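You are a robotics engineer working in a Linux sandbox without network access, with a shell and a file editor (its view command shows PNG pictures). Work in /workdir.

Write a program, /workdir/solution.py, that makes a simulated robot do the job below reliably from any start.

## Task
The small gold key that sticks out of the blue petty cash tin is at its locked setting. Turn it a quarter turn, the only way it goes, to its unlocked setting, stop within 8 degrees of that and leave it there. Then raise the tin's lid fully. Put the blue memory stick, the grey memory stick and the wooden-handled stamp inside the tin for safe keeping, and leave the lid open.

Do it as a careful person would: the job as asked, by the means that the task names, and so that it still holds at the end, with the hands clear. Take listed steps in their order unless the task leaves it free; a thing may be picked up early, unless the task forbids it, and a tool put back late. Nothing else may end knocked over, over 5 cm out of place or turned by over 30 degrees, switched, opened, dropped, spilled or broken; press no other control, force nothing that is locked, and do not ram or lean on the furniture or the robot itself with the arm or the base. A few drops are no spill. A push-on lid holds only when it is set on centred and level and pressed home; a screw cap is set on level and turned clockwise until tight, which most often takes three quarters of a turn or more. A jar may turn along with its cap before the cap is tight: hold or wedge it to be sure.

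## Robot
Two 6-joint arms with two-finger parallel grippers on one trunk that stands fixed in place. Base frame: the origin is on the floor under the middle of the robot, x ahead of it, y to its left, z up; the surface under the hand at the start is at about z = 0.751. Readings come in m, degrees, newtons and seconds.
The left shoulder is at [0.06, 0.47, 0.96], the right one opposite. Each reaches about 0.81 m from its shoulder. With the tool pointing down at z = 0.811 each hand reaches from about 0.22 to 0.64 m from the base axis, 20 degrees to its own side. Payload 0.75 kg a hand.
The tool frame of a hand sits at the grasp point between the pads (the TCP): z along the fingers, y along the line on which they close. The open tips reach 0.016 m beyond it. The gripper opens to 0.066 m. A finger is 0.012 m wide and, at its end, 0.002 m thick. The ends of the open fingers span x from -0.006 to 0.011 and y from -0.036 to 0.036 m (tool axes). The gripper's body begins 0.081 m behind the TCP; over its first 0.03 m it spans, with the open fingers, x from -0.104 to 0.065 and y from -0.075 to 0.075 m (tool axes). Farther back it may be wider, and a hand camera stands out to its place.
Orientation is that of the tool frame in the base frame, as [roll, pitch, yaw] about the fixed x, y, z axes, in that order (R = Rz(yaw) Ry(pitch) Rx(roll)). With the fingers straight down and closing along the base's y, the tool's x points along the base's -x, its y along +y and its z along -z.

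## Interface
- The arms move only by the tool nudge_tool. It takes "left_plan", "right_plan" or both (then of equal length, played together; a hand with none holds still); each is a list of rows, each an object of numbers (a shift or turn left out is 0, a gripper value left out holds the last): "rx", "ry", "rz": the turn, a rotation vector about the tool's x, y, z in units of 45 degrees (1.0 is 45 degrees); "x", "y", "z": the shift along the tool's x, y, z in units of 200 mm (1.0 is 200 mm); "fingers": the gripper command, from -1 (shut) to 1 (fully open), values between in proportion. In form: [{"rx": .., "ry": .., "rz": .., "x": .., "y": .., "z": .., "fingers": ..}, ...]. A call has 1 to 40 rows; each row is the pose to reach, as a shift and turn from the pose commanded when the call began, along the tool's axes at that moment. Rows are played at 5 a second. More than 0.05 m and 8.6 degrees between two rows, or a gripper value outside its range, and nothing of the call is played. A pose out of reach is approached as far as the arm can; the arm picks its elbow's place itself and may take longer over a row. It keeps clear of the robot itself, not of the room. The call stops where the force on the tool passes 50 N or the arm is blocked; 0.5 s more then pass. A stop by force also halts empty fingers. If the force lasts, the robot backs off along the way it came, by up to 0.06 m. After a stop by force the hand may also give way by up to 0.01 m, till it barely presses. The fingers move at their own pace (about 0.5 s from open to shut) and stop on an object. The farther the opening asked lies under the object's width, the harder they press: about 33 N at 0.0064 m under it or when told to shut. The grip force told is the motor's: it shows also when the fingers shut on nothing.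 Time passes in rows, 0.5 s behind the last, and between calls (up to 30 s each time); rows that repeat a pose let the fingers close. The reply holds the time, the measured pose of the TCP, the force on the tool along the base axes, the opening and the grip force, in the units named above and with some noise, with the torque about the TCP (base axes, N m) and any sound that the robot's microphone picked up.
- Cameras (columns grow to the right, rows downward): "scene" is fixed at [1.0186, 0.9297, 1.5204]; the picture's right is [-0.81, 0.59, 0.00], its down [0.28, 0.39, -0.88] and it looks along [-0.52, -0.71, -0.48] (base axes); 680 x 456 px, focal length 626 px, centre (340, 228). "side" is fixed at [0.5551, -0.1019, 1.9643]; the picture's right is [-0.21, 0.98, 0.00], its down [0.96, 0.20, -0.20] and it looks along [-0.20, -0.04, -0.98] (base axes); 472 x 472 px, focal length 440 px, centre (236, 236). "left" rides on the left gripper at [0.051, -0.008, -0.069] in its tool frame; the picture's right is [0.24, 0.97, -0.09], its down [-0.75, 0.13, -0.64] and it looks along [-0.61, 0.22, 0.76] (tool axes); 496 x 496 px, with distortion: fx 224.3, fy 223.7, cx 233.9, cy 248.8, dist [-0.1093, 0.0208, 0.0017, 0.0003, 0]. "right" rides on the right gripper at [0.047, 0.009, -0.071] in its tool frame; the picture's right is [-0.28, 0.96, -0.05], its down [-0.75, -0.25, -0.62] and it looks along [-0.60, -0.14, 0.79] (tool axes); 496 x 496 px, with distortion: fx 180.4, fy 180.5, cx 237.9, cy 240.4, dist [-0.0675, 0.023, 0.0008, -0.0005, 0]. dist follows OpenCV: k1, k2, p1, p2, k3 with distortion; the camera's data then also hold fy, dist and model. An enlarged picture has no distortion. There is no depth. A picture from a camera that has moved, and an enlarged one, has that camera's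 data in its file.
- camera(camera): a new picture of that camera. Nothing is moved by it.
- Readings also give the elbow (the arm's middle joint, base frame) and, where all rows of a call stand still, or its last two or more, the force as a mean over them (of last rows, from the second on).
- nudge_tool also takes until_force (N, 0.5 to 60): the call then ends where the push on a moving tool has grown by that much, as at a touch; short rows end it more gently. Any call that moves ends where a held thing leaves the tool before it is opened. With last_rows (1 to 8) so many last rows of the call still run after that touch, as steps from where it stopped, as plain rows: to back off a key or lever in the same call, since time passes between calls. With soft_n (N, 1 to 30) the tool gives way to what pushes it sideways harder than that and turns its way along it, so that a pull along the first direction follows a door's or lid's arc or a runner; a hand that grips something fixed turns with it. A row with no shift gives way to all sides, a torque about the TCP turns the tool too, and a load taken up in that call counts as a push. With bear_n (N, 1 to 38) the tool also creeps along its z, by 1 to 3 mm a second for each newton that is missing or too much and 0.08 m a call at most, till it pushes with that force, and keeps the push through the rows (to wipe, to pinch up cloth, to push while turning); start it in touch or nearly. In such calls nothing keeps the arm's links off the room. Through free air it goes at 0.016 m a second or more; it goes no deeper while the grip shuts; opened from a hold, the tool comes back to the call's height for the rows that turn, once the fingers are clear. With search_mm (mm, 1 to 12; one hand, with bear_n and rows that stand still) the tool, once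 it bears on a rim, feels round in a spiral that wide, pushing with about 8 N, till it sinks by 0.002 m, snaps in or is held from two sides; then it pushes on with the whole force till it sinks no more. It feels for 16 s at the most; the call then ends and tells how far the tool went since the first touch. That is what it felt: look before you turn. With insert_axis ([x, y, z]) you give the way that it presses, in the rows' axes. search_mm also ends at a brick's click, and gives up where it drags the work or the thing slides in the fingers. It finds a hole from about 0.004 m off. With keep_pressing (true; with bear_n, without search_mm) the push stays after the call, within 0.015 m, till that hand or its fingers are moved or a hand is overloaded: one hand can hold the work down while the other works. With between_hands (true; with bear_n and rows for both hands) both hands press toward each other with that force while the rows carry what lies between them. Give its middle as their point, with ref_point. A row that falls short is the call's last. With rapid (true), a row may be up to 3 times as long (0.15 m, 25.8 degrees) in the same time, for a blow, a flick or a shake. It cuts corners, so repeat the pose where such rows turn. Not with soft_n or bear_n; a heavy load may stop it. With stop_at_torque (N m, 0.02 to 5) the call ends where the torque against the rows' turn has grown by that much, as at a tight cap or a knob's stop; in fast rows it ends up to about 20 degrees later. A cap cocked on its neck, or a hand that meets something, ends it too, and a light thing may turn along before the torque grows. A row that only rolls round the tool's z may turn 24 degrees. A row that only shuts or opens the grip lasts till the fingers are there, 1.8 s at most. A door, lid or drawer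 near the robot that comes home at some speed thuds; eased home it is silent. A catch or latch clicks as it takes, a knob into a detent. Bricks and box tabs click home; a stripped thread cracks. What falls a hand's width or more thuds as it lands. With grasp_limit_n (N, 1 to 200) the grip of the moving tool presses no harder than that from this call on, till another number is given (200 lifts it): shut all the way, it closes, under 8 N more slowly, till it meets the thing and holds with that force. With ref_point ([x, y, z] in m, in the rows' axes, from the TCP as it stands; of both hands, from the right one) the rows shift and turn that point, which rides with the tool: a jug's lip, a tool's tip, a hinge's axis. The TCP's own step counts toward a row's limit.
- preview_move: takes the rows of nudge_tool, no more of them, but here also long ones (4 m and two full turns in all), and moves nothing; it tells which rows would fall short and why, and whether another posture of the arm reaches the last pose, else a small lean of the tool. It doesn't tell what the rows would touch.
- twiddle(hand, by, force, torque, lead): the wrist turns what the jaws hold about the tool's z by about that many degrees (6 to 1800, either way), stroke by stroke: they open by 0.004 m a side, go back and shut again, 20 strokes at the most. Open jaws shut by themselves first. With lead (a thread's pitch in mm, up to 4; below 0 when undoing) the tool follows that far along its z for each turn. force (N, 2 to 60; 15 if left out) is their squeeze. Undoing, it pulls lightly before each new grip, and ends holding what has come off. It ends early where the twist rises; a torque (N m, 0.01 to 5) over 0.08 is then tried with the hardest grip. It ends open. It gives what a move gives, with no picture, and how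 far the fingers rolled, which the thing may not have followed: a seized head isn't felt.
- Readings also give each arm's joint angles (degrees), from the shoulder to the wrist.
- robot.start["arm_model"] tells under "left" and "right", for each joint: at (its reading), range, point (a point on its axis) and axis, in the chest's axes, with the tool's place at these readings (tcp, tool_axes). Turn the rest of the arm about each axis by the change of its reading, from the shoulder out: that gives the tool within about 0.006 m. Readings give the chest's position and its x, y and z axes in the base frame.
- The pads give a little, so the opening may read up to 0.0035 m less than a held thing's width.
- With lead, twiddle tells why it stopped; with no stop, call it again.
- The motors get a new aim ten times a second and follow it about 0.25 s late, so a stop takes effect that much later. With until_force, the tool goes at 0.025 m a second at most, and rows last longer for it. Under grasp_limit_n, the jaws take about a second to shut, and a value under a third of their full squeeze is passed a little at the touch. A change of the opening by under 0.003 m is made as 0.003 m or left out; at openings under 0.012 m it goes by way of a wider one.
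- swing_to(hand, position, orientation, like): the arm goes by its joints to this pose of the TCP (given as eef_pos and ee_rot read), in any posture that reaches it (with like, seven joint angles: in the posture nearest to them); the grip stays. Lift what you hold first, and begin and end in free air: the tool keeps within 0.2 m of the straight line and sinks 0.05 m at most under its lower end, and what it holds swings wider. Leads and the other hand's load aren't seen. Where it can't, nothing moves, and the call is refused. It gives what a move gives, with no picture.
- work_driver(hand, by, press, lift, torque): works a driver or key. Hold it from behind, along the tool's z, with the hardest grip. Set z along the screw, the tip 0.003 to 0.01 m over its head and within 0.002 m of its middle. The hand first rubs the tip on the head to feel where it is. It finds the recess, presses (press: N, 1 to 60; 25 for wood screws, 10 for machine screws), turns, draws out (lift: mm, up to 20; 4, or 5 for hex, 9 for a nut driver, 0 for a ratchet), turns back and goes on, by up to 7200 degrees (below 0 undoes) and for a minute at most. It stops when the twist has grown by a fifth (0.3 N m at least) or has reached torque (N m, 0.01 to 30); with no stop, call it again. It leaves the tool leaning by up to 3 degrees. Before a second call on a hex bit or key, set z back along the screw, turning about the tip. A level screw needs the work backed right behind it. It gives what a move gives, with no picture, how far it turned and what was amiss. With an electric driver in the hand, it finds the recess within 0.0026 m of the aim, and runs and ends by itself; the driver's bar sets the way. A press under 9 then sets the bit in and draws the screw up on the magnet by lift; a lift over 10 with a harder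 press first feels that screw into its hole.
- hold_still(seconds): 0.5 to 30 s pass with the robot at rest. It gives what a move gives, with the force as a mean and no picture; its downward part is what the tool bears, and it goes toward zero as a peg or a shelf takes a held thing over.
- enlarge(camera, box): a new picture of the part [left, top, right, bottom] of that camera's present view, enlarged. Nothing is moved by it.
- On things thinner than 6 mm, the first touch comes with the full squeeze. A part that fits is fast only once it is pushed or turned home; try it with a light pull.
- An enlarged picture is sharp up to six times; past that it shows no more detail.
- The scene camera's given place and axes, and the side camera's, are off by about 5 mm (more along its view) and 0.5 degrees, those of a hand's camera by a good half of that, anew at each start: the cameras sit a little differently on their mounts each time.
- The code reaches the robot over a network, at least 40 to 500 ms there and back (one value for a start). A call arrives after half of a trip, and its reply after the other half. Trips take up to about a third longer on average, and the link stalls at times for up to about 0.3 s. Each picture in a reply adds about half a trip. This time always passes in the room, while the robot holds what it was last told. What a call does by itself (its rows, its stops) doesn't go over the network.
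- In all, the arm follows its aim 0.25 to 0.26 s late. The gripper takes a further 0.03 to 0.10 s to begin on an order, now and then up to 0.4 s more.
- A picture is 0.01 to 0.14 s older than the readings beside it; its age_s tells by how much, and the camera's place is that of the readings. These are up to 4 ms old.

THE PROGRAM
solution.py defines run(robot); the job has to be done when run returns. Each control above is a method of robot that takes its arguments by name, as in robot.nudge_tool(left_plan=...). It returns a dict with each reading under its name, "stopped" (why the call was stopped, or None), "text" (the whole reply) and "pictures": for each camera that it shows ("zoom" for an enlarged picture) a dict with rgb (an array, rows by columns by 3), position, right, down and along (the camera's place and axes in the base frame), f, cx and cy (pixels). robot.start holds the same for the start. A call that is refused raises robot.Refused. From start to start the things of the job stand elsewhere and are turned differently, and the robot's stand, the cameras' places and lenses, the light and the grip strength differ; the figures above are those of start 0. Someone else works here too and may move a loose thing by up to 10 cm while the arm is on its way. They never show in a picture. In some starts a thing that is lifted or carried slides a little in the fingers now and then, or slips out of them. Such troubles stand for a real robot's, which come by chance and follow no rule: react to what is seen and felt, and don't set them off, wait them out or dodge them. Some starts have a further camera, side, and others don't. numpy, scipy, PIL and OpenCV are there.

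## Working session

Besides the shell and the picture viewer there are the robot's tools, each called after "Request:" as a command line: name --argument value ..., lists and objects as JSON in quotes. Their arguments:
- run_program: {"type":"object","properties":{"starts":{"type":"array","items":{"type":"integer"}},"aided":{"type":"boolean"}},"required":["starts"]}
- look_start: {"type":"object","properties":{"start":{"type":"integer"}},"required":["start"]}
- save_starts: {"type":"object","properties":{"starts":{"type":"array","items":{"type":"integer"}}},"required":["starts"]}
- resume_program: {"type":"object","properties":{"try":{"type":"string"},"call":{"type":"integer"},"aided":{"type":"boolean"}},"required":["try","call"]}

Start 0 reads:
t: 0.0
left_eef_pos: [0.2993, 0.191, 1.1854]
left_ee_rot: [179.5, -0.4, 180.0]
left_wrist_force: [-0.5, 0.5, 0.4]
left_torque: [-0.04, -0.05, 0.01]
left_grip_width: 0.0661
left_finger_force: 0.1
left_joint angles: [49.4, 8.5, 0.0, 54.4, 0.0, 117.8, 49.4]
left_elbow: [0.1271, 0.392, 1.248]
right_eef_pos: [0.2998, -0.4699, 1.1571]
right_ee_rot: [179.9, -0.6, 179.8]
right_wrist_force: [1.0, 0.1, 1.3]
right_torque: [-0.04, -0.03, 0.02]
right_grip_width: 0.0661
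right_finger_force: 0.1
right_joint angles: [0.0, -19.3, 0.0, 91.0, 0.1, 108.9, 0.1]
right_elbow: [0.017, -0.4699, 1.2631]
chest position: [-0.0001, -0.0001, 0.9603]
chest axes: [[1.0, 0.0, 0.0], [0.0, 1.0, 0.0], [0.0, 0.0, 1.0]]
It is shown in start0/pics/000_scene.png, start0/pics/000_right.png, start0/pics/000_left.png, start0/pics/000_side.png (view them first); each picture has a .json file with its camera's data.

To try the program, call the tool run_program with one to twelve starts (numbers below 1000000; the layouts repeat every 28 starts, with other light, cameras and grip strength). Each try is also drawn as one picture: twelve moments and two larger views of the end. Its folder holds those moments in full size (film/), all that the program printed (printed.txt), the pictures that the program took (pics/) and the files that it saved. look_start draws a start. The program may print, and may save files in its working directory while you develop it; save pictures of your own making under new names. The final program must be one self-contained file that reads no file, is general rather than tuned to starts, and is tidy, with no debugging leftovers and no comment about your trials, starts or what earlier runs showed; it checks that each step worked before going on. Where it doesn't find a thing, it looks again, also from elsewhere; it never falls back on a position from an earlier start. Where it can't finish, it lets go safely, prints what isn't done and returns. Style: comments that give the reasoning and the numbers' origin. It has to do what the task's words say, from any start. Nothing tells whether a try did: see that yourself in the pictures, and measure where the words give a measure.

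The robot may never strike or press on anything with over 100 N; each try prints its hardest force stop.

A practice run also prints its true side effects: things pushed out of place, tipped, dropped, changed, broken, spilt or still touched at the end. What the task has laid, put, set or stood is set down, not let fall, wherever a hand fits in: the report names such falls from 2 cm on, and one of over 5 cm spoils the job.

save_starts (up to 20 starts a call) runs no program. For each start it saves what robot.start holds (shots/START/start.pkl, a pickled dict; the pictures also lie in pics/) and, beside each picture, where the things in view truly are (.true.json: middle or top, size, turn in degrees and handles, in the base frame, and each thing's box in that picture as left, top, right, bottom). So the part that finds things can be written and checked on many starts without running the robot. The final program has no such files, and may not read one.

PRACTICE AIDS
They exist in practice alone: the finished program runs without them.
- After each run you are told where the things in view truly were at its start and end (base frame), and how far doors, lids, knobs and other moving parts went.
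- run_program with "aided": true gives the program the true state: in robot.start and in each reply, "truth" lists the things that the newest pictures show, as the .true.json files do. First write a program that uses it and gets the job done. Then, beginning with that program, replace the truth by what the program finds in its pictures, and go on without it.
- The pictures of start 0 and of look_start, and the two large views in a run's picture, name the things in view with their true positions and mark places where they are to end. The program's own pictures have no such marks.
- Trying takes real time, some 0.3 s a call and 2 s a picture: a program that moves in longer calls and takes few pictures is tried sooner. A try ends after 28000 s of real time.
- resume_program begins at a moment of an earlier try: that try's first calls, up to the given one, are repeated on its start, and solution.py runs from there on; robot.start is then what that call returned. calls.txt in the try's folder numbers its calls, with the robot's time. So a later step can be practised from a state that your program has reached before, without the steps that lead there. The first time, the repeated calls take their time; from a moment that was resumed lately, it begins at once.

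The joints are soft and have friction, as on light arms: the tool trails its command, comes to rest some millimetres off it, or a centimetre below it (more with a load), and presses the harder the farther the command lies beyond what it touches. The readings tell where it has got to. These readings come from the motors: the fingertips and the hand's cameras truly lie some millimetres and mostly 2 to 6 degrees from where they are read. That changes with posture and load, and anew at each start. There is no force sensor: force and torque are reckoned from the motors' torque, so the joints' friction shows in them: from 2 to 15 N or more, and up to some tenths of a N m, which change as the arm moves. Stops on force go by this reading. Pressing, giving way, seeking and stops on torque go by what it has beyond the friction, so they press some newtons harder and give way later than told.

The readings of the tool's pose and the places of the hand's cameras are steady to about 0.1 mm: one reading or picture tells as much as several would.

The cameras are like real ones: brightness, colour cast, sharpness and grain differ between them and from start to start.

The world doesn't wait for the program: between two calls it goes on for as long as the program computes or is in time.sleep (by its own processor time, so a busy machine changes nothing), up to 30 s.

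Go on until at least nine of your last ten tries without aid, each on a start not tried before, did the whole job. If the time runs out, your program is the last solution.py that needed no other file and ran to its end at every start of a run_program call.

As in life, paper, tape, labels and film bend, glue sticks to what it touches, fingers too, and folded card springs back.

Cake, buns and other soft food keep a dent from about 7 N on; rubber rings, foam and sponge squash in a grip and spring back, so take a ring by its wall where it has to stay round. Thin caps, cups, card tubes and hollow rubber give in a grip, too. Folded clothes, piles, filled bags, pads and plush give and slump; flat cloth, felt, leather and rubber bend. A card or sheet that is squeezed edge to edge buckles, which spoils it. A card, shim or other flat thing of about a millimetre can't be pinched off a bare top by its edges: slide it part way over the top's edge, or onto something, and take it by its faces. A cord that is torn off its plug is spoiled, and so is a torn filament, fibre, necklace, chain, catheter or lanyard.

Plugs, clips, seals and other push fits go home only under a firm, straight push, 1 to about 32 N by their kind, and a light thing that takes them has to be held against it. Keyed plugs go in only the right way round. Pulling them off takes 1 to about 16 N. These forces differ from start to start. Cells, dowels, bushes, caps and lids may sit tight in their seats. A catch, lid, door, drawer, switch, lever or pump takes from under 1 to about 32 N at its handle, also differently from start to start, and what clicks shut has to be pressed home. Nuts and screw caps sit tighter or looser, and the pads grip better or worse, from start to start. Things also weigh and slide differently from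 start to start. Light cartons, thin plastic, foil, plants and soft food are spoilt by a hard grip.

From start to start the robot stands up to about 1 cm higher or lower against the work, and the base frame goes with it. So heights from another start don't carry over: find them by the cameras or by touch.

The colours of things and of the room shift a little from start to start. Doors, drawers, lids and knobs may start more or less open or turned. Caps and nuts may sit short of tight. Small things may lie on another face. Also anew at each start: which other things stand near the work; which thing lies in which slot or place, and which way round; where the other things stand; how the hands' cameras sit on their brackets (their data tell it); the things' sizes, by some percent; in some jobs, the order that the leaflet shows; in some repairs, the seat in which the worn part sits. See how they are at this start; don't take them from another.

```bash
cd /workdir; ls -laR . | head -50; cat start0/pics/*.json; nproc; free -g; python3 -c "import cv2, scipy, numpy; print(cv2.__version__, scipy.__version__, numpy.__version__)"; pip list 2>/dev/null
```

```text
.:
total 16
drwxr-xr-x  4 agent agent 4096 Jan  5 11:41 .
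drwxr-xr-x 22 root  root  4096 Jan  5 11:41 ..
drwxr-xr-x  2 agent agent 4096 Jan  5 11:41 pics
drwxr-xr-x  3 agent agent 4096 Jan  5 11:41 start0

./pics:
total 8
drwxr-xr-x 2 agent agent 4096 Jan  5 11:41 .
drwxr-xr-x 4 agent agent 4096 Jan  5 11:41 ..

./start0:
total 12
drwxr-xr-x 3 agent agent 4096 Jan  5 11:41 .
drwxr-xr-x 4 agent agent 4096 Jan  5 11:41 ..
drwxr-xr-x 2 agent agent 4096 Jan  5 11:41 pics

./start0/pics:
total 1384
drwxr-xr-x 2 agent agent   4096 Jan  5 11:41 .
drwxr-xr-x 3 agent agent   4096 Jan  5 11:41 ..
-rw-r--r-- 1 agent agent    274 Jan  1  1970 000_left.json
-rw-r--r-- 1 agent agent 265070 Jan  1  1970 000_left.png
-rw-r--r-- 1 agent agent    276 Jan  1  1970 000_right.json
-rw-r--r-- 1 agent agent 344199 Jan  1  1970 000_right.png
-rw-r--r-- 1 agent agent    197 Jan  1  1970 000_scene.json
-rw-r--r-- 1 agent agent 464325 Jan  1  1970 000_scene.png
-rw-r--r-- 1 agent agent    199 Jan  1  1970 000_side.json
-rw-r--r-- 1 agent agent 307470 Jan  1  1970 000_side.png
{"position": [0.2494, 0.1806, 1.2544], "right": [-0.2439, 0.9653, 0.0944], "down": [0.7588, 0.1293, 0.6384], "along": [0.6039, 0.2273, -0.764], "f": 224.3, "cx": 233.9, "cy": 248.8, "fy": 223.7, "dist": [-0.1093, 0.0208, 0.0017, 0.0003, 0], "model": "radial", "age_s": 0.05}{"position": [0.2537, -0.4612, 1.2284], "right": [0.2801, 0.959, 0.0435], "down": [0.7536, -0.2478, 0.6089], "along": [0.5947, -0.1378, -0.7921], "f": 180.4, "cx": 237.9, "cy": 240.4, "fy": 180.5, "dist": [-0.0675, 0.023, 0.0008, -0.0005, 0], "model": "radial", "age_s": 0.03}{"position": [1.0186, 0.9297, 1.5204], "right": [-0.8082, 0.5889, 0.0], "down": [0.2841, 0.3899, -0.876], "along": [-0.5159, -0.7079, -0.4824], "f": 626.4, "cx": 340.0, "cy": 228.0, "age_s": 0.107}{"position": [0.5551, -0.1019, 1.9643], "right":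 [-0.2081, 0.9781, 0.0], "down": [0.9582, 0.2038, -0.2008], "along": [-0.1964, -0.0418, -0.9796], "f": 439.6, "cx": 236.0, "cy": 236.0, "age_s": 0.091}2
               total        used        free      shared  buff/cache   available
Mem:               3           0           3           0           0           3
Swap:              0           0           0
4.12.0 1.16.1 2.3.5
```

View /workdir/start0/pics/000_scene.png

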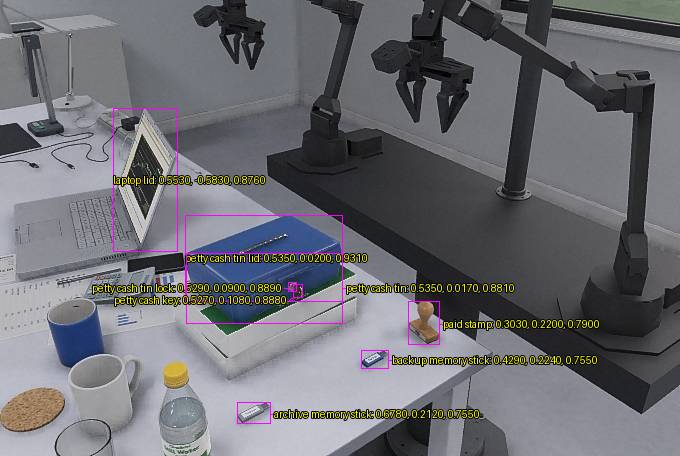

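View /workdir/start0/pics/000_right.png

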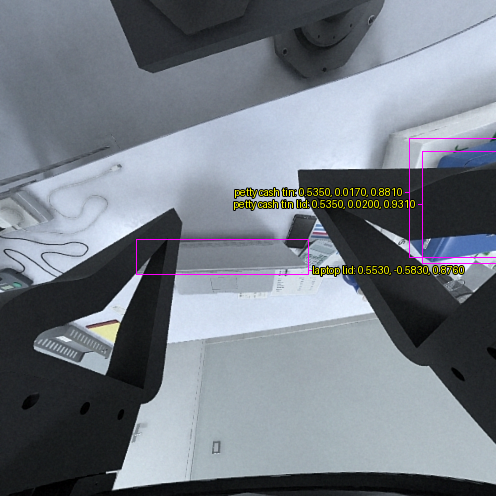

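View /workdir/start0/pics/000_left.png

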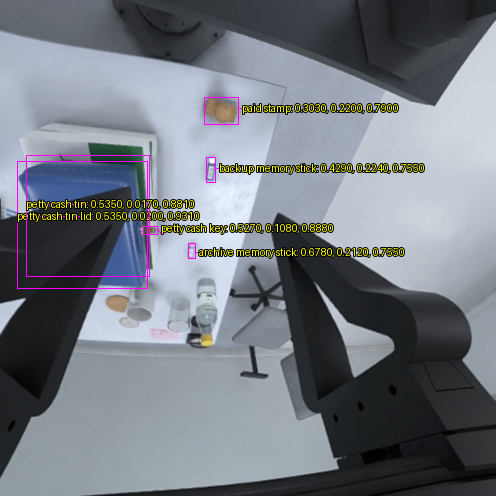

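View /workdir/start0/pics/000_side.png

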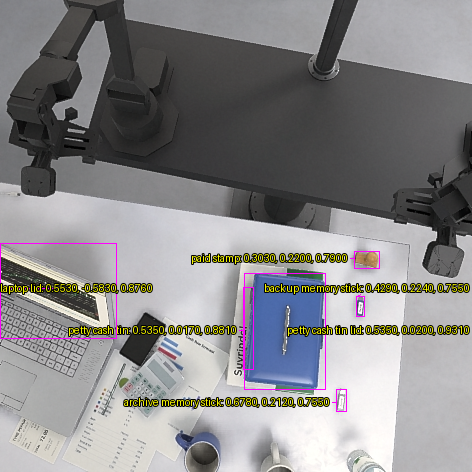

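Request:
save_starts --starts '[0,1,2,3,4,5,6,7,8,9,10,11,12,13,14,15,16,17,18,19]'

```text
shots/0: start.pkl, pics/000_scene.true.json, pics/000_right.true.json, pics/000_left.true.json, pics/000_side.true.json
shots/1: start.pkl, pics/000_scene.true.json, pics/000_right.true.json, pics/000_left.true.json, pics/000_side.true.json
shots/2: start.pkl, pics/000_scene.true.json, pics/000_right.true.json, pics/000_left.true.json, pics/000_side.true.json
shots/3: start.pkl, pics/000_scene.true.json, pics/000_right.true.json, pics/000_left.true.json, pics/000_side.true.json
shots/4: start.pkl, pics/000_scene.true.json, pics/000_right.true.json, pics/000_left.true.json, pics/000_side.true.json
shots/5: start.pkl, pics/000_scene.true.json, pics/000_right.true.json, pics/000_left.true.json, pics/000_side.true.json
shots/6: start.pkl, pics/000_scene.true.json, pics/000_right.true.json, pics/000_left.true.json, pics/000_side.true.json
shots/7: start.pkl, pics/000_scene.true.json, pics/000_right.true.json, pics/000_left.true.json, pics/000_side.true.json
shots/8: start.pkl, pics/000_scene.true.json, pics/000_right.true.json, pics/000_left.true.json, pics/000_side.true.json
shots/9: start.pkl, pics/000_scene.true.json, pics/000_right.true.json, pics/000_left.true.json, pics/000_side.true.json
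shots/10: start.pkl, pics/000_scene.true.json, pics/000_right.true.json, pics/000_left.true.json, pics/000_side.true.json
shots/11: start.pkl, pics/000_scene.true.json, pics/000_right.true.json, pics/000_left.true.json, pics/000_side.true.json
shots/12: start.pkl, pics/000_scene.true.json, pics/000_right.true.json, pics/000_left.true.json, pics/000_side.true.json
shots/13: start.pkl, pics/000_scene.true.json, pics/000_right.true.json, pics/000_left.true.json, pics/000_side.true.json
shots/14: start.pkl, pics/000_scene.true.json, pics/000_right.true.json, pics/000_left.true.json, pics/000_side.true.json
shots/15: start.pkl, pics/000_scene.true.json, pics/000_right.true.json, pics/000_left.true.json, pics/000_side.true.json
shots/16: start.pkl, pics/000_scene.true.json, pics/000_right.true.json, pics/000_left.true.json, pics/000_side.true.json
shots/17: start.pkl, pics/000_scene.true.json, pics/000_right.true.json, pics/000_left.true.json, pics/000_side.true.json
shots/18: start.pkl, pics/000_scene.true.json, pics/000_right.true.json, pics/000_left.true.json, pics/000_side.true.json
shots/19: start.pkl, pics/000_scene.true.json, pics/000_right.true.json, pics/000_left.true.json, pics/000_side.true.json
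```

```bash
cd /workdir; ls shots/0 shots/0/pics; cat shots/0/pics/000_scene.true.json; echo; python3 -c "
import pickle, numpy as np
s=pickle.load(open('shots/0/start.pkl','rb'))
for k,v in s.items():
    if k=='pictures':
        for c,p in v.items():
            print(c,{a:(b if a!='rgb' else b.shape) for a,b in p.items()})
    else: print(k,':',v)
"
```

```text
shots/0:
pics
start.pkl

shots/0/pics:
000_left.json
000_left.png
000_left.true.json
000_right.json
000_right.png
000_right.true.json
000_scene.json
000_scene.png
000_scene.true.json
000_side.json
000_side.png
000_side.true.json
{"time_s": 0.0, "things": [{"name": "petty cash tin lock", "centre": [0.529, 0.09, 0.889], "moves": "turns", "axis": [-0.1, 1.0, 0.0], "pivot": [0.529, 0.087, 0.888], "now": 0.0, "shut_open": [0.0, 90.0], "box": [288, 282, 296, 291]}, {"name": "petty cash tin lid", "centre": [0.535, 0.02, 0.931], "handles": [[0.527, 0.104, 0.915]], "moves": "turns", "axis": [1.0, 0.1, 0.0], "pivot": [0.544, -0.069, 0.909], "now": -0.0, "shut_open": [0.0, 105.0], "box": [185, 215, 342, 301]}, {"name": "backup memory stick", "centre": [0.429, 0.224, 0.755], "size": [0.018, 0.008, 0.054], "yaw": 93.0, "tilt": 90, "foot_top_z": [0.751, 0.759], "box": [361, 350, 388, 368]}, {"name": "archive memory stick", "centre": [0.678, 0.212, 0.755], "size": [0.018, 0.008, 0.054], "yaw": 91.0, "tilt": 90, "foot_top_z": [0.751, 0.759], "box": [237, 402, 270, 423]}, {"name": "petty cash tin", "centre": [0.535, 0.017, 0.881], "size": [0.25, 0.168, 0.053], "yaw": -174.0, "tilt": 0, "foot_top_z": [0.855, 0.908], "box": [186, 253, 342, 323]}, {"name": "paid stamp", "centre": [0.303, 0.22, 0.79], "size": [0.062, 0.032, 0.078], "yaw": 86.0, "tilt": 0, "foot_top_z": [0.751, 0.829], "handles": [[0.303, 0.22, 0.812]], "box": [408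, 301, 439, 344]}, {"name": "petty cash key", "centre": [0.527, 0.108, 0.888], "size": [0.002, 0.022, 0.042], "yaw": -174.0, "tilt": 90, "foot_top_z": [0.877, 0.899], "box": [293, 284, 302, 297]}, {"name": "laptop lid", "centre": [0.553, -0.583, 0.876], "handles": [[0.498, -0.573, 0.989]], "moves": "turns", "axis": [-0.18, -0.98, 0.0], "pivot": [0.619, -0.596, 0.766], "now": 116.3, "shut_open": [0.0, 116.0], "box": [113, 108, 177, 251]}]}
stopped : None
text : t: 0.0
left_eef_pos: [0.2993, 0.191, 1.1854]
left_ee_rot: [179.5, -0.4, 180.0]
left_wrist_force: [-0.5, 0.5, 0.4]
left_torque: [-0.04, -0.05, 0.01]
left_grip_width: 0.0661
left_finger_force: 0.1
left_joint angles: [49.4, 8.5, 0.0, 54.4, 0.0, 117.8, 49.4]
left_elbow: [0.1271, 0.392, 1.248]
right_eef_pos: [0.2998, -0.4699, 1.1571]
right_ee_rot: [179.9, -0.6, 179.8]
right_wrist_force: [1.0, 0.1, 1.3]
right_torque: [-0.04, -0.03, 0.02]
right_grip_width: 0.0661
right_finger_force: 0.1
right_joint angles: [0.0, -19.3, 0.0, 91.0, 0.1, 108.9, 0.1]
right_elbow: [0.017, -0.4699, 1.2631]
chest position: [-0.0001, -0.0001, 0.9603]
chest axes: [[1.0, 0.0, 0.0], [0.0, 1.0, 0.0], [0.0, 0.0, 1.0]]
t : 0.0
left_eef_pos : [0.2993, 0.191, 1.1854]
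left_ee_rot : [179.5, -0.4, 180.0]
left_wrist_force : [-0.5, 0.5, 0.4]
left_torque : [-0.04, -0.05, 0.01]
left_grip_width : 0.0661
left_finger_force : 0.1
left_joint angles : [49.4, 8.5, 0.0, 54.4, 0.0, 117.8, 49.4]
left_elbow : [0.1271, 0.392, 1.248]
right_eef_pos : [0.2998, -0.4699, 1.1571]
right_ee_rot : [179.9, -0.6, 179.8]
right_wrist_force : [1.0, 0.1, 1.3]
right_torque : [-0.04, -0.03, 0.02]
right_grip_width : 0.0661
right_finger_force : 0.1
right_joint angles : [0.0, -19.3, 0.0, 91.0, 0.1, 108.9, 0.1]
right_elbow : [0.017, -0.4699, 1.2631]
chest position : [-0.0001, -0.0001, 0.9603]
chest axes : [[1.0, 0.0, 0.0], [0.0, 1.0, 0.0], [0.0, 0.0, 1.0]]
scene {'position': array([1.0186, 0.9297, 1.5204]), 'right': array([-0.8082,  0.5889,  0.    ]), 'down': array([ 0.2841,  0.3899, -0.876 ]), 'along': array([-0.5159, -0.7079, -0.4824]), 'f': 626.4, 'cx': 340.0, 'cy': 228.0, 'age_s': 0.107, 'rgb': (456, 680, 3)}
right {'position': array([ 0.2537, -0.4612,  1.2284]), 'right': array([0.2801, 0.959 , 0.0435]), 'down': array([ 0.7536, -0.2478,  0.6089]), 'along': array([ 0.5947, -0.1378, -0.7921]), 'f': 180.4, 'cx': 237.9, 'cy': 240.4, 'fy': 180.5, 'dist': array([-0.0675,  0.023 ,  0.0008, -0.0005,  0.    ]), 'model': 'radial', 'age_s': 0.03, 'rgb': (496, 496, 3)}
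left {'position': array([0.2494, 0.1806, 1.2544]), 'right': array([-0.2439,  0.9653,  0.0944]), 'down': array([0.7588, 0.1293, 0.6384]), 'along': array([ 0.6039,  0.2273, -0.764 ]), 'f': 224.3, 'cx': 233.9, 'cy': 248.8, 'fy': 223.7, 'dist': array([-0.1093,  0.0208,  0.0017,  0.0003,  0.    ]), 'model': 'radial', 'age_s': 0.05, 'rgb': (496, 496, 3)}
side {'position': array([ 0.5551, -0.1019,  1.9643]), 'right': array([-0.2081,  0.9781,  0.    ]), 'down': array([ 0.9582,  0.2038, -0.2008]), 'along': array([-0.1964, -0.0418, -0.9796]), 'f': 439.6, 'cx': 236.0, 'cy': 236.0, 'age_s': 0.091, 'rgb': (472, 472, 3)}
arm_model : {'left': {'at': [49.39, 8.46, 0.0, 54.37, 0.01, 117.84, 49.38], 'range': [[-175.0, 175.0], [-104.0, 70.0], [0.0, 0.0], [2.0, 178.0], [-175.0, 175.0], [-105.0, 126.0], [-175.0, 175.0]], 'point': [[0.06, 0.47, -0.0481], [0.06, 0.47, 0.0], [0.06, 0.47, 0.0], [0.1271, 0.3918, 0.288], [0.2429, 0.2567, 0.3793], [0.3008, 0.1892, 0.425], [0.3, 0.1901, 0.3202]], 'axis': [[0.0, 0.0, -1.0], [0.7591, 0.6509, 0.0], [0.0, 0.0, 0.0], [0.7591, 0.6509, 0.0], [-0.5791, 0.6754, -0.4567], [0.7592, 0.6509, -0.0001], [0.0077, -0.0088, 0.9999]], 'slides': [False, False, False, False, False, False, False], 'tcp': [0.2993, 0.1909, 0.2252], 'tool_axes': [[-1.0, -0.0005, 0.0069], [-0.0005, 1.0, 0.0088], [-0.0069, 0.0088, -0.9999]]}, 'right': {'at': [-0.05, -19.27, 0.0, 91.0, 0.08, 108.91, 0.12], 'range': [[-175.0, 175.0], [-104.0, 70.0], [0.0, 0.0], [2.0, 178.0], [-175.0, 175.0], [-105.0, 126.0], [-175.0, 175.0]], 'point': [[0.06, -0.47, -0.048], [0.06, -0.47, 0.0], [0.06, -0.47, 0.0], [0.0172, -0.47, 0.3028], [0.2071, -0.4701, 0.3655], [0.3021, -0.4702, 0.3969], [0.3009, -0.4701, 0.2922]], 'axis': [[0.0, 0.0, 1.0], [0.0009, 1.0, 0.0], [0.0, 0.0, 0.0], [0.0009, 1.0, 0.0], [0.9496, -0.0008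, 0.3135], [0.0004, 1.0, 0.0013], [-0.0112, 0.0013, -0.9999]], 'slides': [False, False, False, False, False, False, False], 'tcp': [0.2999, -0.4699, 0.1972], 'tool_axes': [[-0.9999, 0.0033, 0.0104], [0.0033, 1.0, 0.0013], [-0.0104, 0.0013, -0.9999]]}}
```

Request:
save_starts --starts '[20,21,22,23,24,25,26,27]'

```text
shots/20: start.pkl, pics/000_scene.true.json, pics/000_right.true.json, pics/000_left.true.json, pics/000_side.true.json
shots/21: start.pkl, pics/000_scene.true.json, pics/000_right.true.json, pics/000_left.true.json, pics/000_side.true.json
shots/22: start.pkl, pics/000_scene.true.json, pics/000_right.true.json, pics/000_left.true.json, pics/000_side.true.json
shots/23: start.pkl, pics/000_scene.true.json, pics/000_right.true.json, pics/000_left.true.json, pics/000_side.true.json
shots/24: start.pkl, pics/000_scene.true.json, pics/000_right.true.json, pics/000_left.true.json, pics/000_side.true.json
shots/25: start.pkl, pics/000_scene.true.json, pics/000_right.true.json, pics/000_left.true.json, pics/000_side.true.json
shots/26: start.pkl, pics/000_scene.true.json, pics/000_right.true.json, pics/000_left.true.json, pics/000_side.true.json
shots/27: start.pkl, pics/000_scene.true.json, pics/000_right.true.json, pics/000_left.true.json, pics/000_side.true.json
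```

```bash
cd /workdir; mkdir -p dev; cat > dev/summ.py <<'E'
import json,glob,pickle,os,sys
ids=sorted(int(x) for x in os.listdir('shots'))
if len(sys.argv)>1: ids=[int(a) for a in sys.argv[1:]]
for i in ids:
    T={}
    for f in glob.glob(f'shots/{i}/pics/*.true.json'):
        for t in json.load(open(f))['things']: T[t['name']]=t
    s=pickle.load(open(f'shots/{i}/start.pkl','rb'))
    print('==',i,list(s['pictures']), 'L',s['left_eef_pos'],'R',s['right_eef_pos'], 'scene',s['pictures']['scene']['position'], s['pictures']['scene']['f'], 'side',s['pictures'].get('side',{}).get('position'))
    for n,t in sorted(T.items()):
        print('  ',n,{k:v for k,v in t.items() if k not in('name','box','moves','shut_open')})
E
python3 dev/summ.py 0 1 2 3 4 5 6 7 8 9
```

```text
== 0 ['scene', 'right', 'left', 'side'] L [0.2993, 0.191, 1.1854] R [0.2998, -0.4699, 1.1571] scene [1.0186 0.9297 1.5204] 626.4 side [ 0.5551 -0.1019  1.9643]
   archive memory stick {'centre': [0.678, 0.212, 0.755], 'size': [0.018, 0.008, 0.054], 'yaw': 91.0, 'tilt': 90, 'foot_top_z': [0.751, 0.759]}
   backup memory stick {'centre': [0.429, 0.224, 0.755], 'size': [0.018, 0.008, 0.054], 'yaw': 93.0, 'tilt': 90, 'foot_top_z': [0.751, 0.759]}
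   laptop lid {'centre': [0.553, -0.583, 0.876], 'handles': [[0.498, -0.573, 0.989]], 'axis': [-0.18, -0.98, 0.0], 'pivot': [0.619, -0.596, 0.766], 'now': 116.3}
   paid stamp {'centre': [0.303, 0.22, 0.79], 'size': [0.062, 0.032, 0.078], 'yaw': 86.0, 'tilt': 0, 'foot_top_z': [0.751, 0.829], 'handles': [[0.303, 0.22, 0.812]]}
   petty cash key {'centre': [0.527, 0.108, 0.888], 'size': [0.002, 0.022, 0.042], 'yaw': -174.0, 'tilt': 90, 'foot_top_z': [0.877, 0.899]}
   petty cash tin {'centre': [0.535, 0.017, 0.881], 'size': [0.25, 0.168, 0.053], 'yaw': -174.0, 'tilt': 0, 'foot_top_z': [0.855, 0.908]}
   petty cash tin lid {'centre': [0.535, 0.02, 0.931], 'handles': [[0.527, 0.104, 0.915]], 'axis': [1.0, 0.1, 0.0], 'pivot': [0.544, -0.069, 0.909], 'now': -0.0}
   petty cash tin lock {'centre': [0.529, 0.09, 0.889], 'axis': [-0.1, 1.0, 0.0], 'pivot': [0.529, 0.087, 0.888], 'now': 0.0}
== 1 ['scene', 'right', 'left', 'side'] L [0.2523, 0.1443, 1.1847] R [0.2999, -0.4704, 1.1576] scene [1.1747 0.8232 1.485 ] 626.4 side [ 0.1688 -0.3159  1.9103]
   archive memory stick {'centre': [0.685, 0.189, 0.755], 'size': [0.018, 0.008, 0.054], 'yaw': 92.0, 'tilt': 90, 'foot_top_z': [0.751, 0.759]}
   backup memory stick {'centre': [0.41, 0.175, 0.755], 'size': [0.018, 0.008, 0.054], 'yaw': 91.0, 'tilt': 90, 'foot_top_z': [0.751, 0.759]}
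   laptop lid {'centre': [0.508, -0.612, 0.877], 'handles': [[0.454, -0.598, 0.989]], 'axis': [-0.25, -0.97, 0.0], 'pivot': [0.573, -0.629, 0.766], 'now': 116.3}
   paid stamp {'centre': [0.331, 0.243, 0.79], 'size': [0.062, 0.032, 0.078], 'yaw': -130.0, 'tilt': 0, 'foot_top_z': [0.751, 0.829], 'handles': [[0.331, 0.243, 0.812]]}
   petty cash key {'centre': [0.51, 0.08, 0.888], 'size': [0.002, 0.022, 0.042], 'yaw': -177.0, 'tilt': 90, 'foot_top_z': [0.877, 0.899]}
   petty cash tin {'centre': [0.516, -0.011, 0.882], 'size': [0.25, 0.168, 0.053], 'yaw': -177.0, 'tilt': 0, 'foot_top_z': [0.855, 0.908]}
   petty cash tin lid {'centre': [0.515, -0.008, 0.931], 'handles': [[0.511, 0.076, 0.916]], 'axis': [1.0, 0.06, 0.0], 'pivot': [0.521, -0.097, 0.91], 'now': -0.0}
   petty cash tin lock {'centre': [0.512, 0.062, 0.89], 'axis': [-0.06, 1.0, 0.0], 'pivot': [0.512, 0.059, 0.888], 'now': 0.0}
== 2 ['scene', 'right', 'left', 'side'] L [0.2993, 0.1898, 1.1888] R [0.3002, -0.47, 1.1573] scene [1.1461 0.8589 1.4789] 626.4 side [ 0.5881 -0.0731  1.9696]
   archive memory stick {'centre': [0.674, 0.212, 0.759], 'size': [0.018, 0.008, 0.054], 'yaw': 100.0, 'tilt': 90, 'foot_top_z': [0.755, 0.763]}
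   backup memory stick {'centre': [0.394, 0.199, 0.759], 'size': [0.018, 0.008, 0.054], 'yaw': 100.0, 'tilt': 90, 'foot_top_z': [0.755, 0.763]}
   laptop lid {'centre': [0.56, -0.597, 0.88], 'handles': [[0.505, -0.59, 0.993]], 'axis': [-0.13, -0.99, 0.0], 'pivot': [0.627, -0.606, 0.77], 'now': 116.3}
   paid stamp {'centre': [0.292, 0.097, 0.794], 'size': [0.062, 0.032, 0.078], 'yaw': -113.0, 'tilt': 0, 'foot_top_z': [0.755, 0.833], 'handles': [[0.292, 0.097, 0.816]]}
   petty cash key {'centre': [0.482, 0.095, 0.892], 'size': [0.002, 0.022, 0.042], 'yaw': -171.0, 'tilt': 90, 'foot_top_z': [0.881, 0.903]}
   petty cash tin {'centre': [0.496, 0.005, 0.885], 'size': [0.25, 0.168, 0.053], 'yaw': -171.0, 'tilt': 0, 'foot_top_z': [0.859, 0.912]}
   petty cash tin lid {'centre': [0.495, 0.008, 0.935], 'handles': [[0.482, 0.091, 0.919]], 'axis': [0.99, 0.16, 0.0], 'pivot': [0.509, -0.08, 0.913], 'now': -0.0}
   petty cash tin lock {'centre': [0.485, 0.078, 0.893], 'axis': [-0.16, 0.99, 0.0], 'pivot': [0.485, 0.074, 0.892], 'now': 0.0}
== 3 ['scene', 'right', 'left', 'side'] L [0.2557, 0.1384, 1.1784] R [0.3004, -0.4698, 1.1576] scene [0.6698 0.6983 1.3971] 455.3 side [ 0.2171 -0.4183  1.9023]
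   archive memory stick {'centre': [0.671, 0.159, 0.748], 'size': [0.018, 0.008, 0.054], 'yaw': 83.0, 'tilt': 90, 'foot_top_z': [0.744, 0.752]}
   backup memory stick {'centre': [0.396, 0.155, 0.748], 'size': [0.018, 0.008, 0.054], 'yaw': 82.0, 'tilt': 90, 'foot_top_z': [0.744, 0.752]}
   laptop lid {'centre': [0.463, -0.632, 0.87], 'handles': [[0.41, -0.617, 0.982]], 'axis': [-0.27, -0.96, 0.0], 'pivot': [0.528, -0.65, 0.759], 'now': 116.3}
   paid stamp {'centre': [0.282, 0.218, 0.783], 'size': [0.062, 0.032, 0.078], 'yaw': 108.0, 'tilt': 0, 'foot_top_z': [0.744, 0.822], 'handles': [[0.282, 0.218, 0.805]]}
   petty cash key {'centre': [0.49, 0.076, 0.881], 'size': [0.002, 0.022, 0.042], 'yaw': 175.0, 'tilt': 90, 'foot_top_z': [0.87, 0.892]}
   petty cash tin {'centre': [0.483, -0.015, 0.875], 'size': [0.25, 0.168, 0.053], 'yaw': 175.0, 'tilt': 0, 'foot_top_z': [0.848, 0.901]}
   petty cash tin lid {'centre': [0.483, -0.013, 0.925], 'handles': [[0.49, 0.071, 0.909]], 'axis': [1.0, -0.08, 0.0], 'pivot': [0.476, -0.101, 0.903], 'now': -0.0}
   petty cash tin lock {'centre': [0.49, 0.058, 0.883], 'axis': [0.08, 1.0, 0.0], 'pivot': [0.489, 0.054, 0.881], 'now': 0.0}
== 4 ['scene', 'right', 'left', 'side'] L [0.3001, 0.2916, 1.1832] R [0.3001, -0.4702, 1.1575] scene [0.2463 0.8742 1.3882] 475.0 side [ 0.3177 -0.0601  1.9685]
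   archive memory stick {'centre': [0.574, 0.389, 0.752], 'size': [0.018, 0.008, 0.054], 'yaw': 127.0, 'tilt': 90, 'foot_top_z': [0.748, 0.756]}
   backup memory stick {'centre': [0.377, 0.2, 0.752], 'size': [0.018, 0.008, 0.054], 'yaw': 135.0, 'tilt': 90, 'foot_top_z': [0.748, 0.756]}
   paid stamp {'centre': [0.313, 0.13, 0.787], 'size': [0.062, 0.032, 0.078], 'yaw': 101.0, 'tilt': 0, 'foot_top_z': [0.748, 0.826], 'handles': [[0.313, 0.13, 0.809]]}
   petty cash key {'centre': [0.48, 0.198, 0.885], 'size': [0.002, 0.022, 0.042], 'yaw': -136.0, 'tilt': 90, 'foot_top_z': [0.874, 0.896]}
   petty cash tin {'centre': [0.543, 0.132, 0.879], 'size': [0.25, 0.168, 0.053], 'yaw': -136.0, 'tilt': 0, 'foot_top_z': [0.852, 0.905]}
   petty cash tin lid {'centre': [0.541, 0.134, 0.929], 'handles': [[0.483, 0.195, 0.913]], 'axis': [0.72, 0.69, 0.0], 'pivot': [0.603, 0.071, 0.907], 'now': -0.0}
   petty cash tin lock {'centre': [0.492, 0.186, 0.887], 'axis': [-0.69, 0.72, 0.0], 'pivot': [0.494, 0.183, 0.885], 'now': 0.0}
== 5 ['scene', 'right', 'left', 'side'] L [0.311, 0.2802, 1.1802] R [0.3002, -0.4698, 1.1576] scene [0.0397 0.8    1.2107] 449.1 side [ 0.4586 -0.1525  1.9457]
   archive memory stick {'centre': [0.68, 0.233, 0.749], 'size': [0.018, 0.008, 0.054], 'yaw': 84.0, 'tilt': 90, 'foot_top_z': [0.745, 0.753]}
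   backup memory stick {'centre': [0.415, 0.241, 0.749], 'size': [0.018, 0.008, 0.054], 'yaw': 83.0, 'tilt': 90, 'foot_top_z': [0.745, 0.753]}
   laptop lid {'centre': [0.484, -0.526, 0.871], 'handles': [[0.43, -0.511, 0.984]], 'axis': [-0.26, -0.97, 0.0], 'pivot': [0.549, -0.543, 0.76], 'now': 116.3}
   paid stamp {'centre': [0.328, 0.358, 0.784], 'size': [0.062, 0.032, 0.078], 'yaw': -164.0, 'tilt': 0, 'foot_top_z': [0.745, 0.823], 'handles': [[0.328, 0.358, 0.806]]}
   petty cash key {'centre': [0.518, 0.167, 0.882], 'size': [0.002, 0.022, 0.042], 'yaw': 175.0, 'tilt': 90, 'foot_top_z': [0.871, 0.893]}
   petty cash tin {'centre': [0.51, 0.076, 0.876], 'size': [0.25, 0.168, 0.053], 'yaw': 175.0, 'tilt': 0, 'foot_top_z': [0.849, 0.902]}
   petty cash tin lid {'centre': [0.51, 0.078, 0.926], 'handles': [[0.518, 0.162, 0.91]], 'axis': [1.0, -0.09, 0.0], 'pivot': [0.501, -0.01, 0.904], 'now': -0.0}
   petty cash tin lock {'centre': [0.517, 0.149, 0.884], 'axis': [0.09, 1.0, 0.0], 'pivot': [0.516, 0.146, 0.882], 'now': 0.0}
== 6 ['scene', 'right', 'left', 'side'] L [0.2664, 0.1158, 1.1781] R [0.3001, -0.4699, 1.1575] scene [0.8178 1.0532 1.282 ] 626.4 side [ 0.4024 -0.2901  1.9506]
   archive memory stick {'centre': [0.649, 0.16, 0.748], 'size': [0.018, 0.008, 0.054], 'yaw': 86.0, 'tilt': 90, 'foot_top_z': [0.744, 0.752]}
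   backup memory stick {'centre': [0.391, 0.168, 0.748], 'size': [0.018, 0.008, 0.054], 'yaw': 91.0, 'tilt': 90, 'foot_top_z': [0.744, 0.752]}
   laptop lid {'centre': [0.475, -0.644, 0.87], 'handles': [[0.421, -0.631, 0.982]], 'axis': [-0.24, -0.97, 0.0], 'pivot': [0.541, -0.66, 0.759], 'now': 116.3}
   paid stamp {'centre': [0.271, 0.179, 0.783], 'size': [0.062, 0.032, 0.078], 'yaw': -94.0, 'tilt': 0, 'foot_top_z': [0.744, 0.822], 'handles': [[0.271, 0.179, 0.805]]}
   petty cash key {'centre': [0.46, 0.065, 0.881], 'size': [0.002, 0.022, 0.042], 'yaw': -175.0, 'tilt': 90, 'foot_top_z': [0.87, 0.892]}
   petty cash tin {'centre': [0.469, -0.026, 0.875], 'size': [0.25, 0.168, 0.053], 'yaw': -175.0, 'tilt': 0, 'foot_top_z': [0.848, 0.901]}
   petty cash tin lid {'centre': [0.468, -0.024, 0.925], 'handles': [[0.461, 0.061, 0.909]], 'axis': [1.0, 0.09, 0.0], 'pivot': [0.476, -0.112, 0.903], 'now': -0.0}
   petty cash tin lock {'centre': [0.463, 0.047, 0.883], 'axis': [-0.09, 1.0, 0.0], 'pivot': [0.462, 0.044, 0.881], 'now': 0.0}
== 7 ['scene', 'right', 'left', 'side'] L [0.2616, 0.1255, 1.1762] R [0.2729, -0.099, 1.1755] scene [0.8943 1.0601 1.3232] 626.4 side [0.4176 0.4001 2.147 ]
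   archive memory stick {'centre': [0.591, 0.155, 0.746], 'size': [0.018, 0.008, 0.054], 'yaw': 91.0, 'tilt': 90, 'foot_top_z': [0.742, 0.75]}
   backup memory stick {'centre': [0.314, 0.128, 0.746], 'size': [0.018, 0.008, 0.054], 'yaw': 90.0, 'tilt': 90, 'foot_top_z': [0.742, 0.75]}
   paid stamp {'centre': [0.321, 0.222, 0.781], 'size': [0.062, 0.032, 0.078], 'yaw': -170.0, 'tilt': 0, 'foot_top_z': [0.742, 0.82], 'handles': [[0.321, 0.222, 0.803]]}
   petty cash key {'centre': [0.413, 0.062, 0.879], 'size': [0.002, 0.022, 0.042], 'yaw': 177.0, 'tilt': 90, 'foot_top_z': [0.868, 0.89]}
   petty cash tin {'centre': [0.408, -0.029, 0.873], 'size': [0.25, 0.168, 0.053], 'yaw': 177.0, 'tilt': 0, 'foot_top_z': [0.846, 0.899]}
   petty cash tin lid {'centre': [0.408, -0.026, 0.923], 'handles': [[0.413, 0.058, 0.907]], 'axis': [1.0, -0.05, 0.0], 'pivot': [0.404, -0.115, 0.901], 'now': -0.0}
   petty cash tin lock {'centre': [0.413, 0.045, 0.881], 'axis': [0.05, 1.0, 0.0], 'pivot': [0.412, 0.041, 0.879], 'now': 0.0}
   ream of paper {'centre': [0.417, -0.052, 0.768], 'size': [0.3, 0.212, 0.052], 'yaw': 179.0, 'tilt': 0, 'foot_top_z': [0.742, 0.794]}
== 8 ['scene', 'right', 'left', 'side'] L [0.2972, 0.194, 1.1749] R [0.3, -0.4705, 1.1577] scene [0.4701 0.7781 1.2151] 475.5 side [ 0.2116 -0.2163  1.902 ]
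   archive memory stick {'centre': [0.652, 0.122, 0.745], 'size': [0.018, 0.008, 0.054], 'yaw': 91.0, 'tilt': 90, 'foot_top_z': [0.741, 0.749]}
   backup memory stick {'centre': [0.37, 0.161, 0.745], 'size': [0.018, 0.008, 0.054], 'yaw': 85.0, 'tilt': 90, 'foot_top_z': [0.741, 0.749]}
   laptop lid {'centre': [0.44, -0.64, 0.866], 'handles': [[0.387, -0.625, 0.979]], 'axis': [-0.27, -0.96, 0.0], 'pivot': [0.505, -0.658, 0.756], 'now': 116.3}
   paid stamp {'centre': [0.313, 0.235, 0.78], 'size': [0.062, 0.032, 0.078], 'yaw': -57.0, 'tilt': 0, 'foot_top_z': [0.741, 0.819], 'handles': [[0.313, 0.235, 0.801]]}
   petty cash tin {'centre': [0.475, -0.025, 0.871], 'size': [0.25, 0.168, 0.053], 'yaw': 178.0, 'tilt': 0, 'foot_top_z': [0.845, 0.898]}
   petty cash tin lid {'centre': [0.475, -0.023, 0.921], 'handles': [[0.479, 0.062, 0.905]], 'axis': [1.0, -0.04, 0.0], 'pivot': [0.471, -0.111, 0.899], 'now': -0.0}
   petty cash tin lock {'centre': [0.479, 0.048, 0.879], 'axis': [0.04, 1.0, 0.0], 'pivot': [0.478, 0.045, 0.877], 'now': 0.0}
== 9 ['scene', 'right', 'left', 'side'] L [0.2841, 0.2128, 1.1771] R [0.3004, -0.4698, 1.1569] scene [0.8125 0.6687 1.1825] 413.0 side [ 0.7179 -0.044   1.8495]
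   archive memory stick {'centre': [0.606, 0.174, 0.746], 'size': [0.018, 0.008, 0.054], 'yaw': 92.0, 'tilt': 90, 'foot_top_z': [0.742, 0.75]}
   backup memory stick {'centre': [0.355, 0.141, 0.746], 'size': [0.018, 0.008, 0.054], 'yaw': 93.0, 'tilt': 90, 'foot_top_z': [0.742, 0.75]}
   laptop lid {'centre': [0.496, -0.616, 0.868], 'handles': [[0.441, -0.608, 0.98]], 'axis': [-0.15, -0.99, 0.0], 'pivot': [0.563, -0.627, 0.757], 'now': 116.3}
   paid stamp {'centre': [0.304, 0.214, 0.781], 'size': [0.062, 0.032, 0.078], 'yaw': 108.0, 'tilt': 0, 'foot_top_z': [0.742, 0.82], 'handles': [[0.304, 0.214, 0.803]]}
   petty cash key {'centre': [0.437, 0.08, 0.879], 'size': [0.002, 0.022, 0.042], 'yaw': -177.0, 'tilt': 90, 'foot_top_z': [0.868, 0.89]}
   petty cash tin {'centre': [0.442, -0.011, 0.873], 'size': [0.25, 0.168, 0.053], 'yaw': -177.0, 'tilt': 0, 'foot_top_z': [0.846, 0.899]}
   petty cash tin lid {'centre': [0.442, -0.009, 0.923], 'handles': [[0.437, 0.075, 0.907]], 'axis': [1.0, 0.05, 0.0], 'pivot': [0.446, -0.097, 0.901], 'now': -0.0}
   petty cash tin lock {'centre': [0.438, 0.062, 0.881], 'axis': [-0.05, 1.0, 0.0], 'pivot': [0.438, 0.058, 0.879], 'now': 0.0}
```

```bash
cd /workdir; cat > dev/summ2.py <<'E'
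import json,glob,pickle,os,sys
ids=sorted(int(x) for x in os.listdir('shots'))
if len(sys.argv)>1: ids=[int(a) for a in sys.argv[1:]]
for i in ids:
    T={}
    for f in glob.glob(f'shots/{i}/pics/*.true.json'):
        for t in json.load(open(f))['things']: T[t['name']]=t
    s=pickle.load(open(f'shots/{i}/start.pkl','rb'))
    o=f'{i:2d} '
    for n,a in [('petty cash tin','tin'),('archive memory stick','arch'),('backup memory stick','back'),('paid stamp','stamp')]:
        t=T.get(n)
        if t: o+=f"{a} {t['centre'][0]:.3f} {t['centre'][1]:6.3f} y{(t['yaw']+(180 if a=='tin' else 0)+180)%360-180:5.0f} t{t['tilt']} | "
    t=T['petty cash tin']
    o+=f"{t['size']} {t['foot_top_z']} tbl {T['paid stamp']['foot_top_z']} lock {T.get('petty cash tin lock',{}).get('now')} f {s['pictures']['left']['f']} sc {s['pictures']['scene']['position'].round(2)} {'side' in s['pictures']}"
    print(o)
E
python3 dev/summ2.py
python3 - <<'E'
from PIL import Image
import pickle
for k in range(2):
    W=Image.new('RGB',(4*510,4*342))
    for j,i in enumerate(range(k*14,k*14+14)):
        s=pickle.load(open(f'/workdir/shots/{i}/start.pkl','rb'))
        W.paste(Image.fromarray(s['pictures']['scene']['rgb']).resize((510,342)),((j%4)*510,(j//4)*342))
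    W.save(f'/workdir/dev/m{k}.png')
E
```

```text
 0 tin 0.535  0.017 y    6 t0 | arch 0.678  0.212 y   91 t90 | back 0.429  0.224 y   93 t90 | stamp 0.303  0.220 y   86 t0 | [0.25, 0.168, 0.053] [0.855, 0.908] tbl [0.751, 0.829] lock 0.0 f 224.3 sc [1.02 0.93 1.52] True
 1 tin 0.516 -0.011 y    3 t0 | arch 0.685  0.189 y   92 t90 | back 0.410  0.175 y   91 t90 | stamp 0.331  0.243 y -130 t0 | [0.25, 0.168, 0.053] [0.855, 0.908] tbl [0.751, 0.829] lock 0.0 f 232.2 sc [1.17 0.82 1.48] True
 2 tin 0.496  0.005 y    9 t0 | arch 0.674  0.212 y  100 t90 | back 0.394  0.199 y  100 t90 | stamp 0.292  0.097 y -113 t0 | [0.25, 0.168, 0.053] [0.859, 0.912] tbl [0.755, 0.833] lock 0.0 f 213.9 sc [1.15 0.86 1.48] True
 3 tin 0.483 -0.015 y   -5 t0 | arch 0.671  0.159 y   83 t90 | back 0.396  0.155 y   82 t90 | stamp 0.282  0.218 y  108 t0 | [0.25, 0.168, 0.053] [0.848, 0.901] tbl [0.744, 0.822] lock 0.0 f 200.2 sc [0.67 0.7  1.4 ] True
 4 tin 0.543  0.132 y   44 t0 | arch 0.574  0.389 y  127 t90 | back 0.377  0.200 y  135 t90 | stamp 0.313  0.130 y  101 t0 | [0.25, 0.168, 0.053] [0.852, 0.905] tbl [0.748, 0.826] lock 0.0 f 269.3 sc [0.25 0.87 1.39] True
 5 tin 0.510  0.076 y   -5 t0 | arch 0.680  0.233 y   84 t90 | back 0.415  0.241 y   83 t90 | stamp 0.328  0.358 y -164 t0 | [0.25, 0.168, 0.053] [0.849, 0.902] tbl [0.745, 0.823] lock 0.0 f 258.3 sc [0.04 0.8  1.21] True
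 6 tin 0.469 -0.026 y    5 t0 | arch 0.649  0.160 y   86 t90 | back 0.391  0.168 y   91 t90 | stamp 0.271  0.179 y  -94 t0 | [0.25, 0.168, 0.053] [0.848, 0.901] tbl [0.744, 0.822] lock 0.0 f 203.3 sc [0.82 1.05 1.28] True
 7 tin 0.408 -0.029 y   -3 t0 | arch 0.591  0.155 y   91 t90 | back 0.314  0.128 y   90 t90 | stamp 0.321  0.222 y -170 t0 | [0.25, 0.168, 0.053] [0.846, 0.899] tbl [0.742, 0.82] lock 0.0 f 222.6 sc [0.89 1.06 1.32] True
 8 tin 0.475 -0.025 y   -2 t0 | arch 0.652  0.122 y   91 t90 | back 0.370  0.161 y   85 t90 | stamp 0.313  0.235 y  -57 t0 | [0.25, 0.168, 0.053] [0.845, 0.898] tbl [0.741, 0.819] lock 0.0 f 215.3 sc [0.47 0.78 1.22] True
 9 tin 0.442 -0.011 y    3 t0 | arch 0.606  0.174 y   92 t90 | back 0.355  0.141 y   93 t90 | stamp 0.304  0.214 y  108 t0 | [0.25, 0.168, 0.053] [0.846, 0.899] tbl [0.742, 0.82] lock 0.0 f 223.6 sc [0.81 0.67 1.18] True
10 tin 0.487 -0.050 y   -6 t0 | arch 0.650  0.137 y   95 t90 | back 0.402  0.119 y   86 t90 | stamp 0.354  0.209 y   55 t0 | [0.25, 0.168, 0.053] [0.856, 0.909] tbl [0.752, 0.83] lock 0.0 f 220.5 sc [0.42 0.73 1.34] True
11 tin 0.513  0.011 y    2 t0 | arch 0.690  0.196 y   93 t90 | back 0.409  0.170 y   95 t90 | stamp 0.394  0.252 y  -56 t0 | [0.25, 0.168, 0.053] [0.856, 0.909] tbl [0.752, 0.83] lock 0.0 f 217.9 sc [1.1  0.52 1.23] True
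12 tin 0.462  0.305 y   44 t0 | arch 0.492  0.542 y  123 t90 | back 0.283  0.383 y  130 t90 | stamp 0.232  0.331 y  -33 t0 | [0.25, 0.168, 0.053] [0.849, 0.902] tbl [0.745, 0.823] lock 0.0 f 231.7 sc [0.12 1.29 1.55] True
13 tin 0.404 -0.074 y   -4 t0 | arch 0.629  0.105 y   88 t90 | back 0.318  0.102 y   84 t90 | stamp 0.317  0.167 y   91 t0 | [0.25, 0.168, 0.053] [0.856, 0.909] tbl [0.752, 0.83] lock None f 250.8 sc [1.26 1.22 1.33] True
14 tin 0.546  0.032 y    2 t0 | arch 0.674  0.204 y   92 t90 | back 0.408  0.184 y   91 t90 | stamp 0.334  0.037 y  -59 t0 | [0.25, 0.168, 0.053] [0.85, 0.903] tbl [0.746, 0.824] lock 0.0 f 197.5 sc [0.83 0.66 1.35] True
15 tin 0.466 -0.033 y    1 t0 | arch 0.647  0.130 y   85 t90 | back 0.368  0.129 y   90 t90 | stamp 0.401  0.188 y  136 t0 | [0.25, 0.168, 0.053] [0.846, 0.899] tbl [0.742, 0.82] lock 0.0 f 230.5 sc [0.75 0.76 1.26] True
16 tin 0.488  0.009 y    4 t0 | arch 0.649  0.183 y   95 t90 | back 0.406  0.170 y   94 t90 | stamp 0.311  0.247 y  -73 t0 | [0.25, 0.168, 0.053] [0.853, 0.906] tbl [0.749, 0.827] lock 0.0 f 216.3 sc [0.84 0.69 1.19] True
17 tin 0.520 -0.001 y    9 t0 | arch 0.699  0.200 y  100 t90 | back 0.397  0.161 y   99 t90 | stamp 0.315  0.114 y   -1 t0 | [0.25, 0.168, 0.053] [0.846, 0.899] tbl [0.742, 0.82] lock 0.0 f 209.4 sc [0.72 0.71 1.39] True
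18 tin 0.520 -0.422 y   -4 t0 | arch 0.697 -0.294 y   89 t90 | back 0.447 -0.249 y   85 t90 | stamp 0.371 -0.281 y -124 t0 | [0.25, 0.168, 0.053] [0.859, 0.912] tbl [0.755, 0.833] lock 0.0 f 205.6 sc [1.15 0.6  1.37] True
19 tin 0.472 -0.005 y  -10 t0 | arch 0.654  0.128 y   85 t90 | back 0.344  0.163 y   85 t90 | stamp 0.330  0.229 y  -82 t0 | [0.25, 0.168, 0.053] [0.849, 0.902] tbl [0.745, 0.823] lock 0.0 f 215.6 sc [0.81 0.66 1.24] True
20 tin 0.532  0.045 y    1 t0 | arch 0.664  0.256 y   96 t90 | back 0.417  0.242 y   97 t90 | stamp 0.329  0.313 y   58 t0 | [0.25, 0.168, 0.053] [0.858, 0.911] tbl [0.754, 0.832] lock 0.0 f 227.0 sc [0.23 1.15 1.43] True
21 tin 0.503  0.017 y   -3 t0 | arch 0.698  0.201 y   82 t90 | back 0.425  0.208 y   86 t90 | stamp 0.302  0.320 y  -98 t0 | [0.25, 0.168, 0.053] [0.849, 0.902] tbl [0.745, 0.823] lock 0.0 f 182.3 sc [0.22 0.83 1.32] True
22 tin 0.482  0.003 y   -9 t0 | arch 0.657  0.149 y   91 t90 | back 0.387  0.142 y   80 t90 | stamp 0.336  0.257 y   23 t0 | [0.25, 0.168, 0.053] [0.851, 0.904] tbl [0.747, 0.825] lock 0.0 f 231.2 sc [0.11 0.76 1.21] True
23 tin 0.482  0.050 y    6 t0 | arch 0.638  0.209 y   93 t90 | back 0.360  0.204 y   97 t90 | stamp 0.299  0.275 y -129 t0 | [0.25, 0.168, 0.053] [0.859, 0.912] tbl [0.755, 0.833] lock 0.0 f 192.6 sc [0.62 0.77 1.27] True
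24 tin 0.492 -0.001 y    0 t0 | arch 0.657  0.140 y   95 t90 | back 0.405  0.133 y   95 t90 | stamp 0.295  0.083 y   79 t0 | [0.25, 0.168, 0.053] [0.85, 0.903] tbl [0.746, 0.824] lock 0.0 f 255.2 sc [0.98 0.93 1.37] True
25 tin 0.497 -0.047 y    3 t0 | arch 0.637  0.134 y   95 t90 | back 0.401  0.114 y   93 t90 | stamp 0.291  0.227 y   -4 t0 | [0.25, 0.168, 0.053] [0.85, 0.903] tbl [0.746, 0.824] lock 0.0 f 207.2 sc [0.21 0.73 1.33] True
26 tin 0.511  0.012 y   -2 t0 | arch 0.676  0.185 y   93 t90 | back 0.415  0.162 y   97 t90 | stamp 0.294  0.041 y  -96 t0 | [0.25, 0.168, 0.053] [0.852, 0.905] tbl [0.748, 0.826] lock 0.0 f 221.3 sc [0.88 0.67 1.19] True
27 tin 0.486 -0.615 y    0 t0 | arch 0.665 -0.432 y   91 t90 | back 0.421 -0.445 y   88 t90 | stamp 0.327 -0.388 y   83 t0 | [0.25, 0.168, 0.053] [0.863, 0.916] tbl [0.759, 0.837] lock 0.0 f 189.9 sc [1.31 0.98 1.27] True
```

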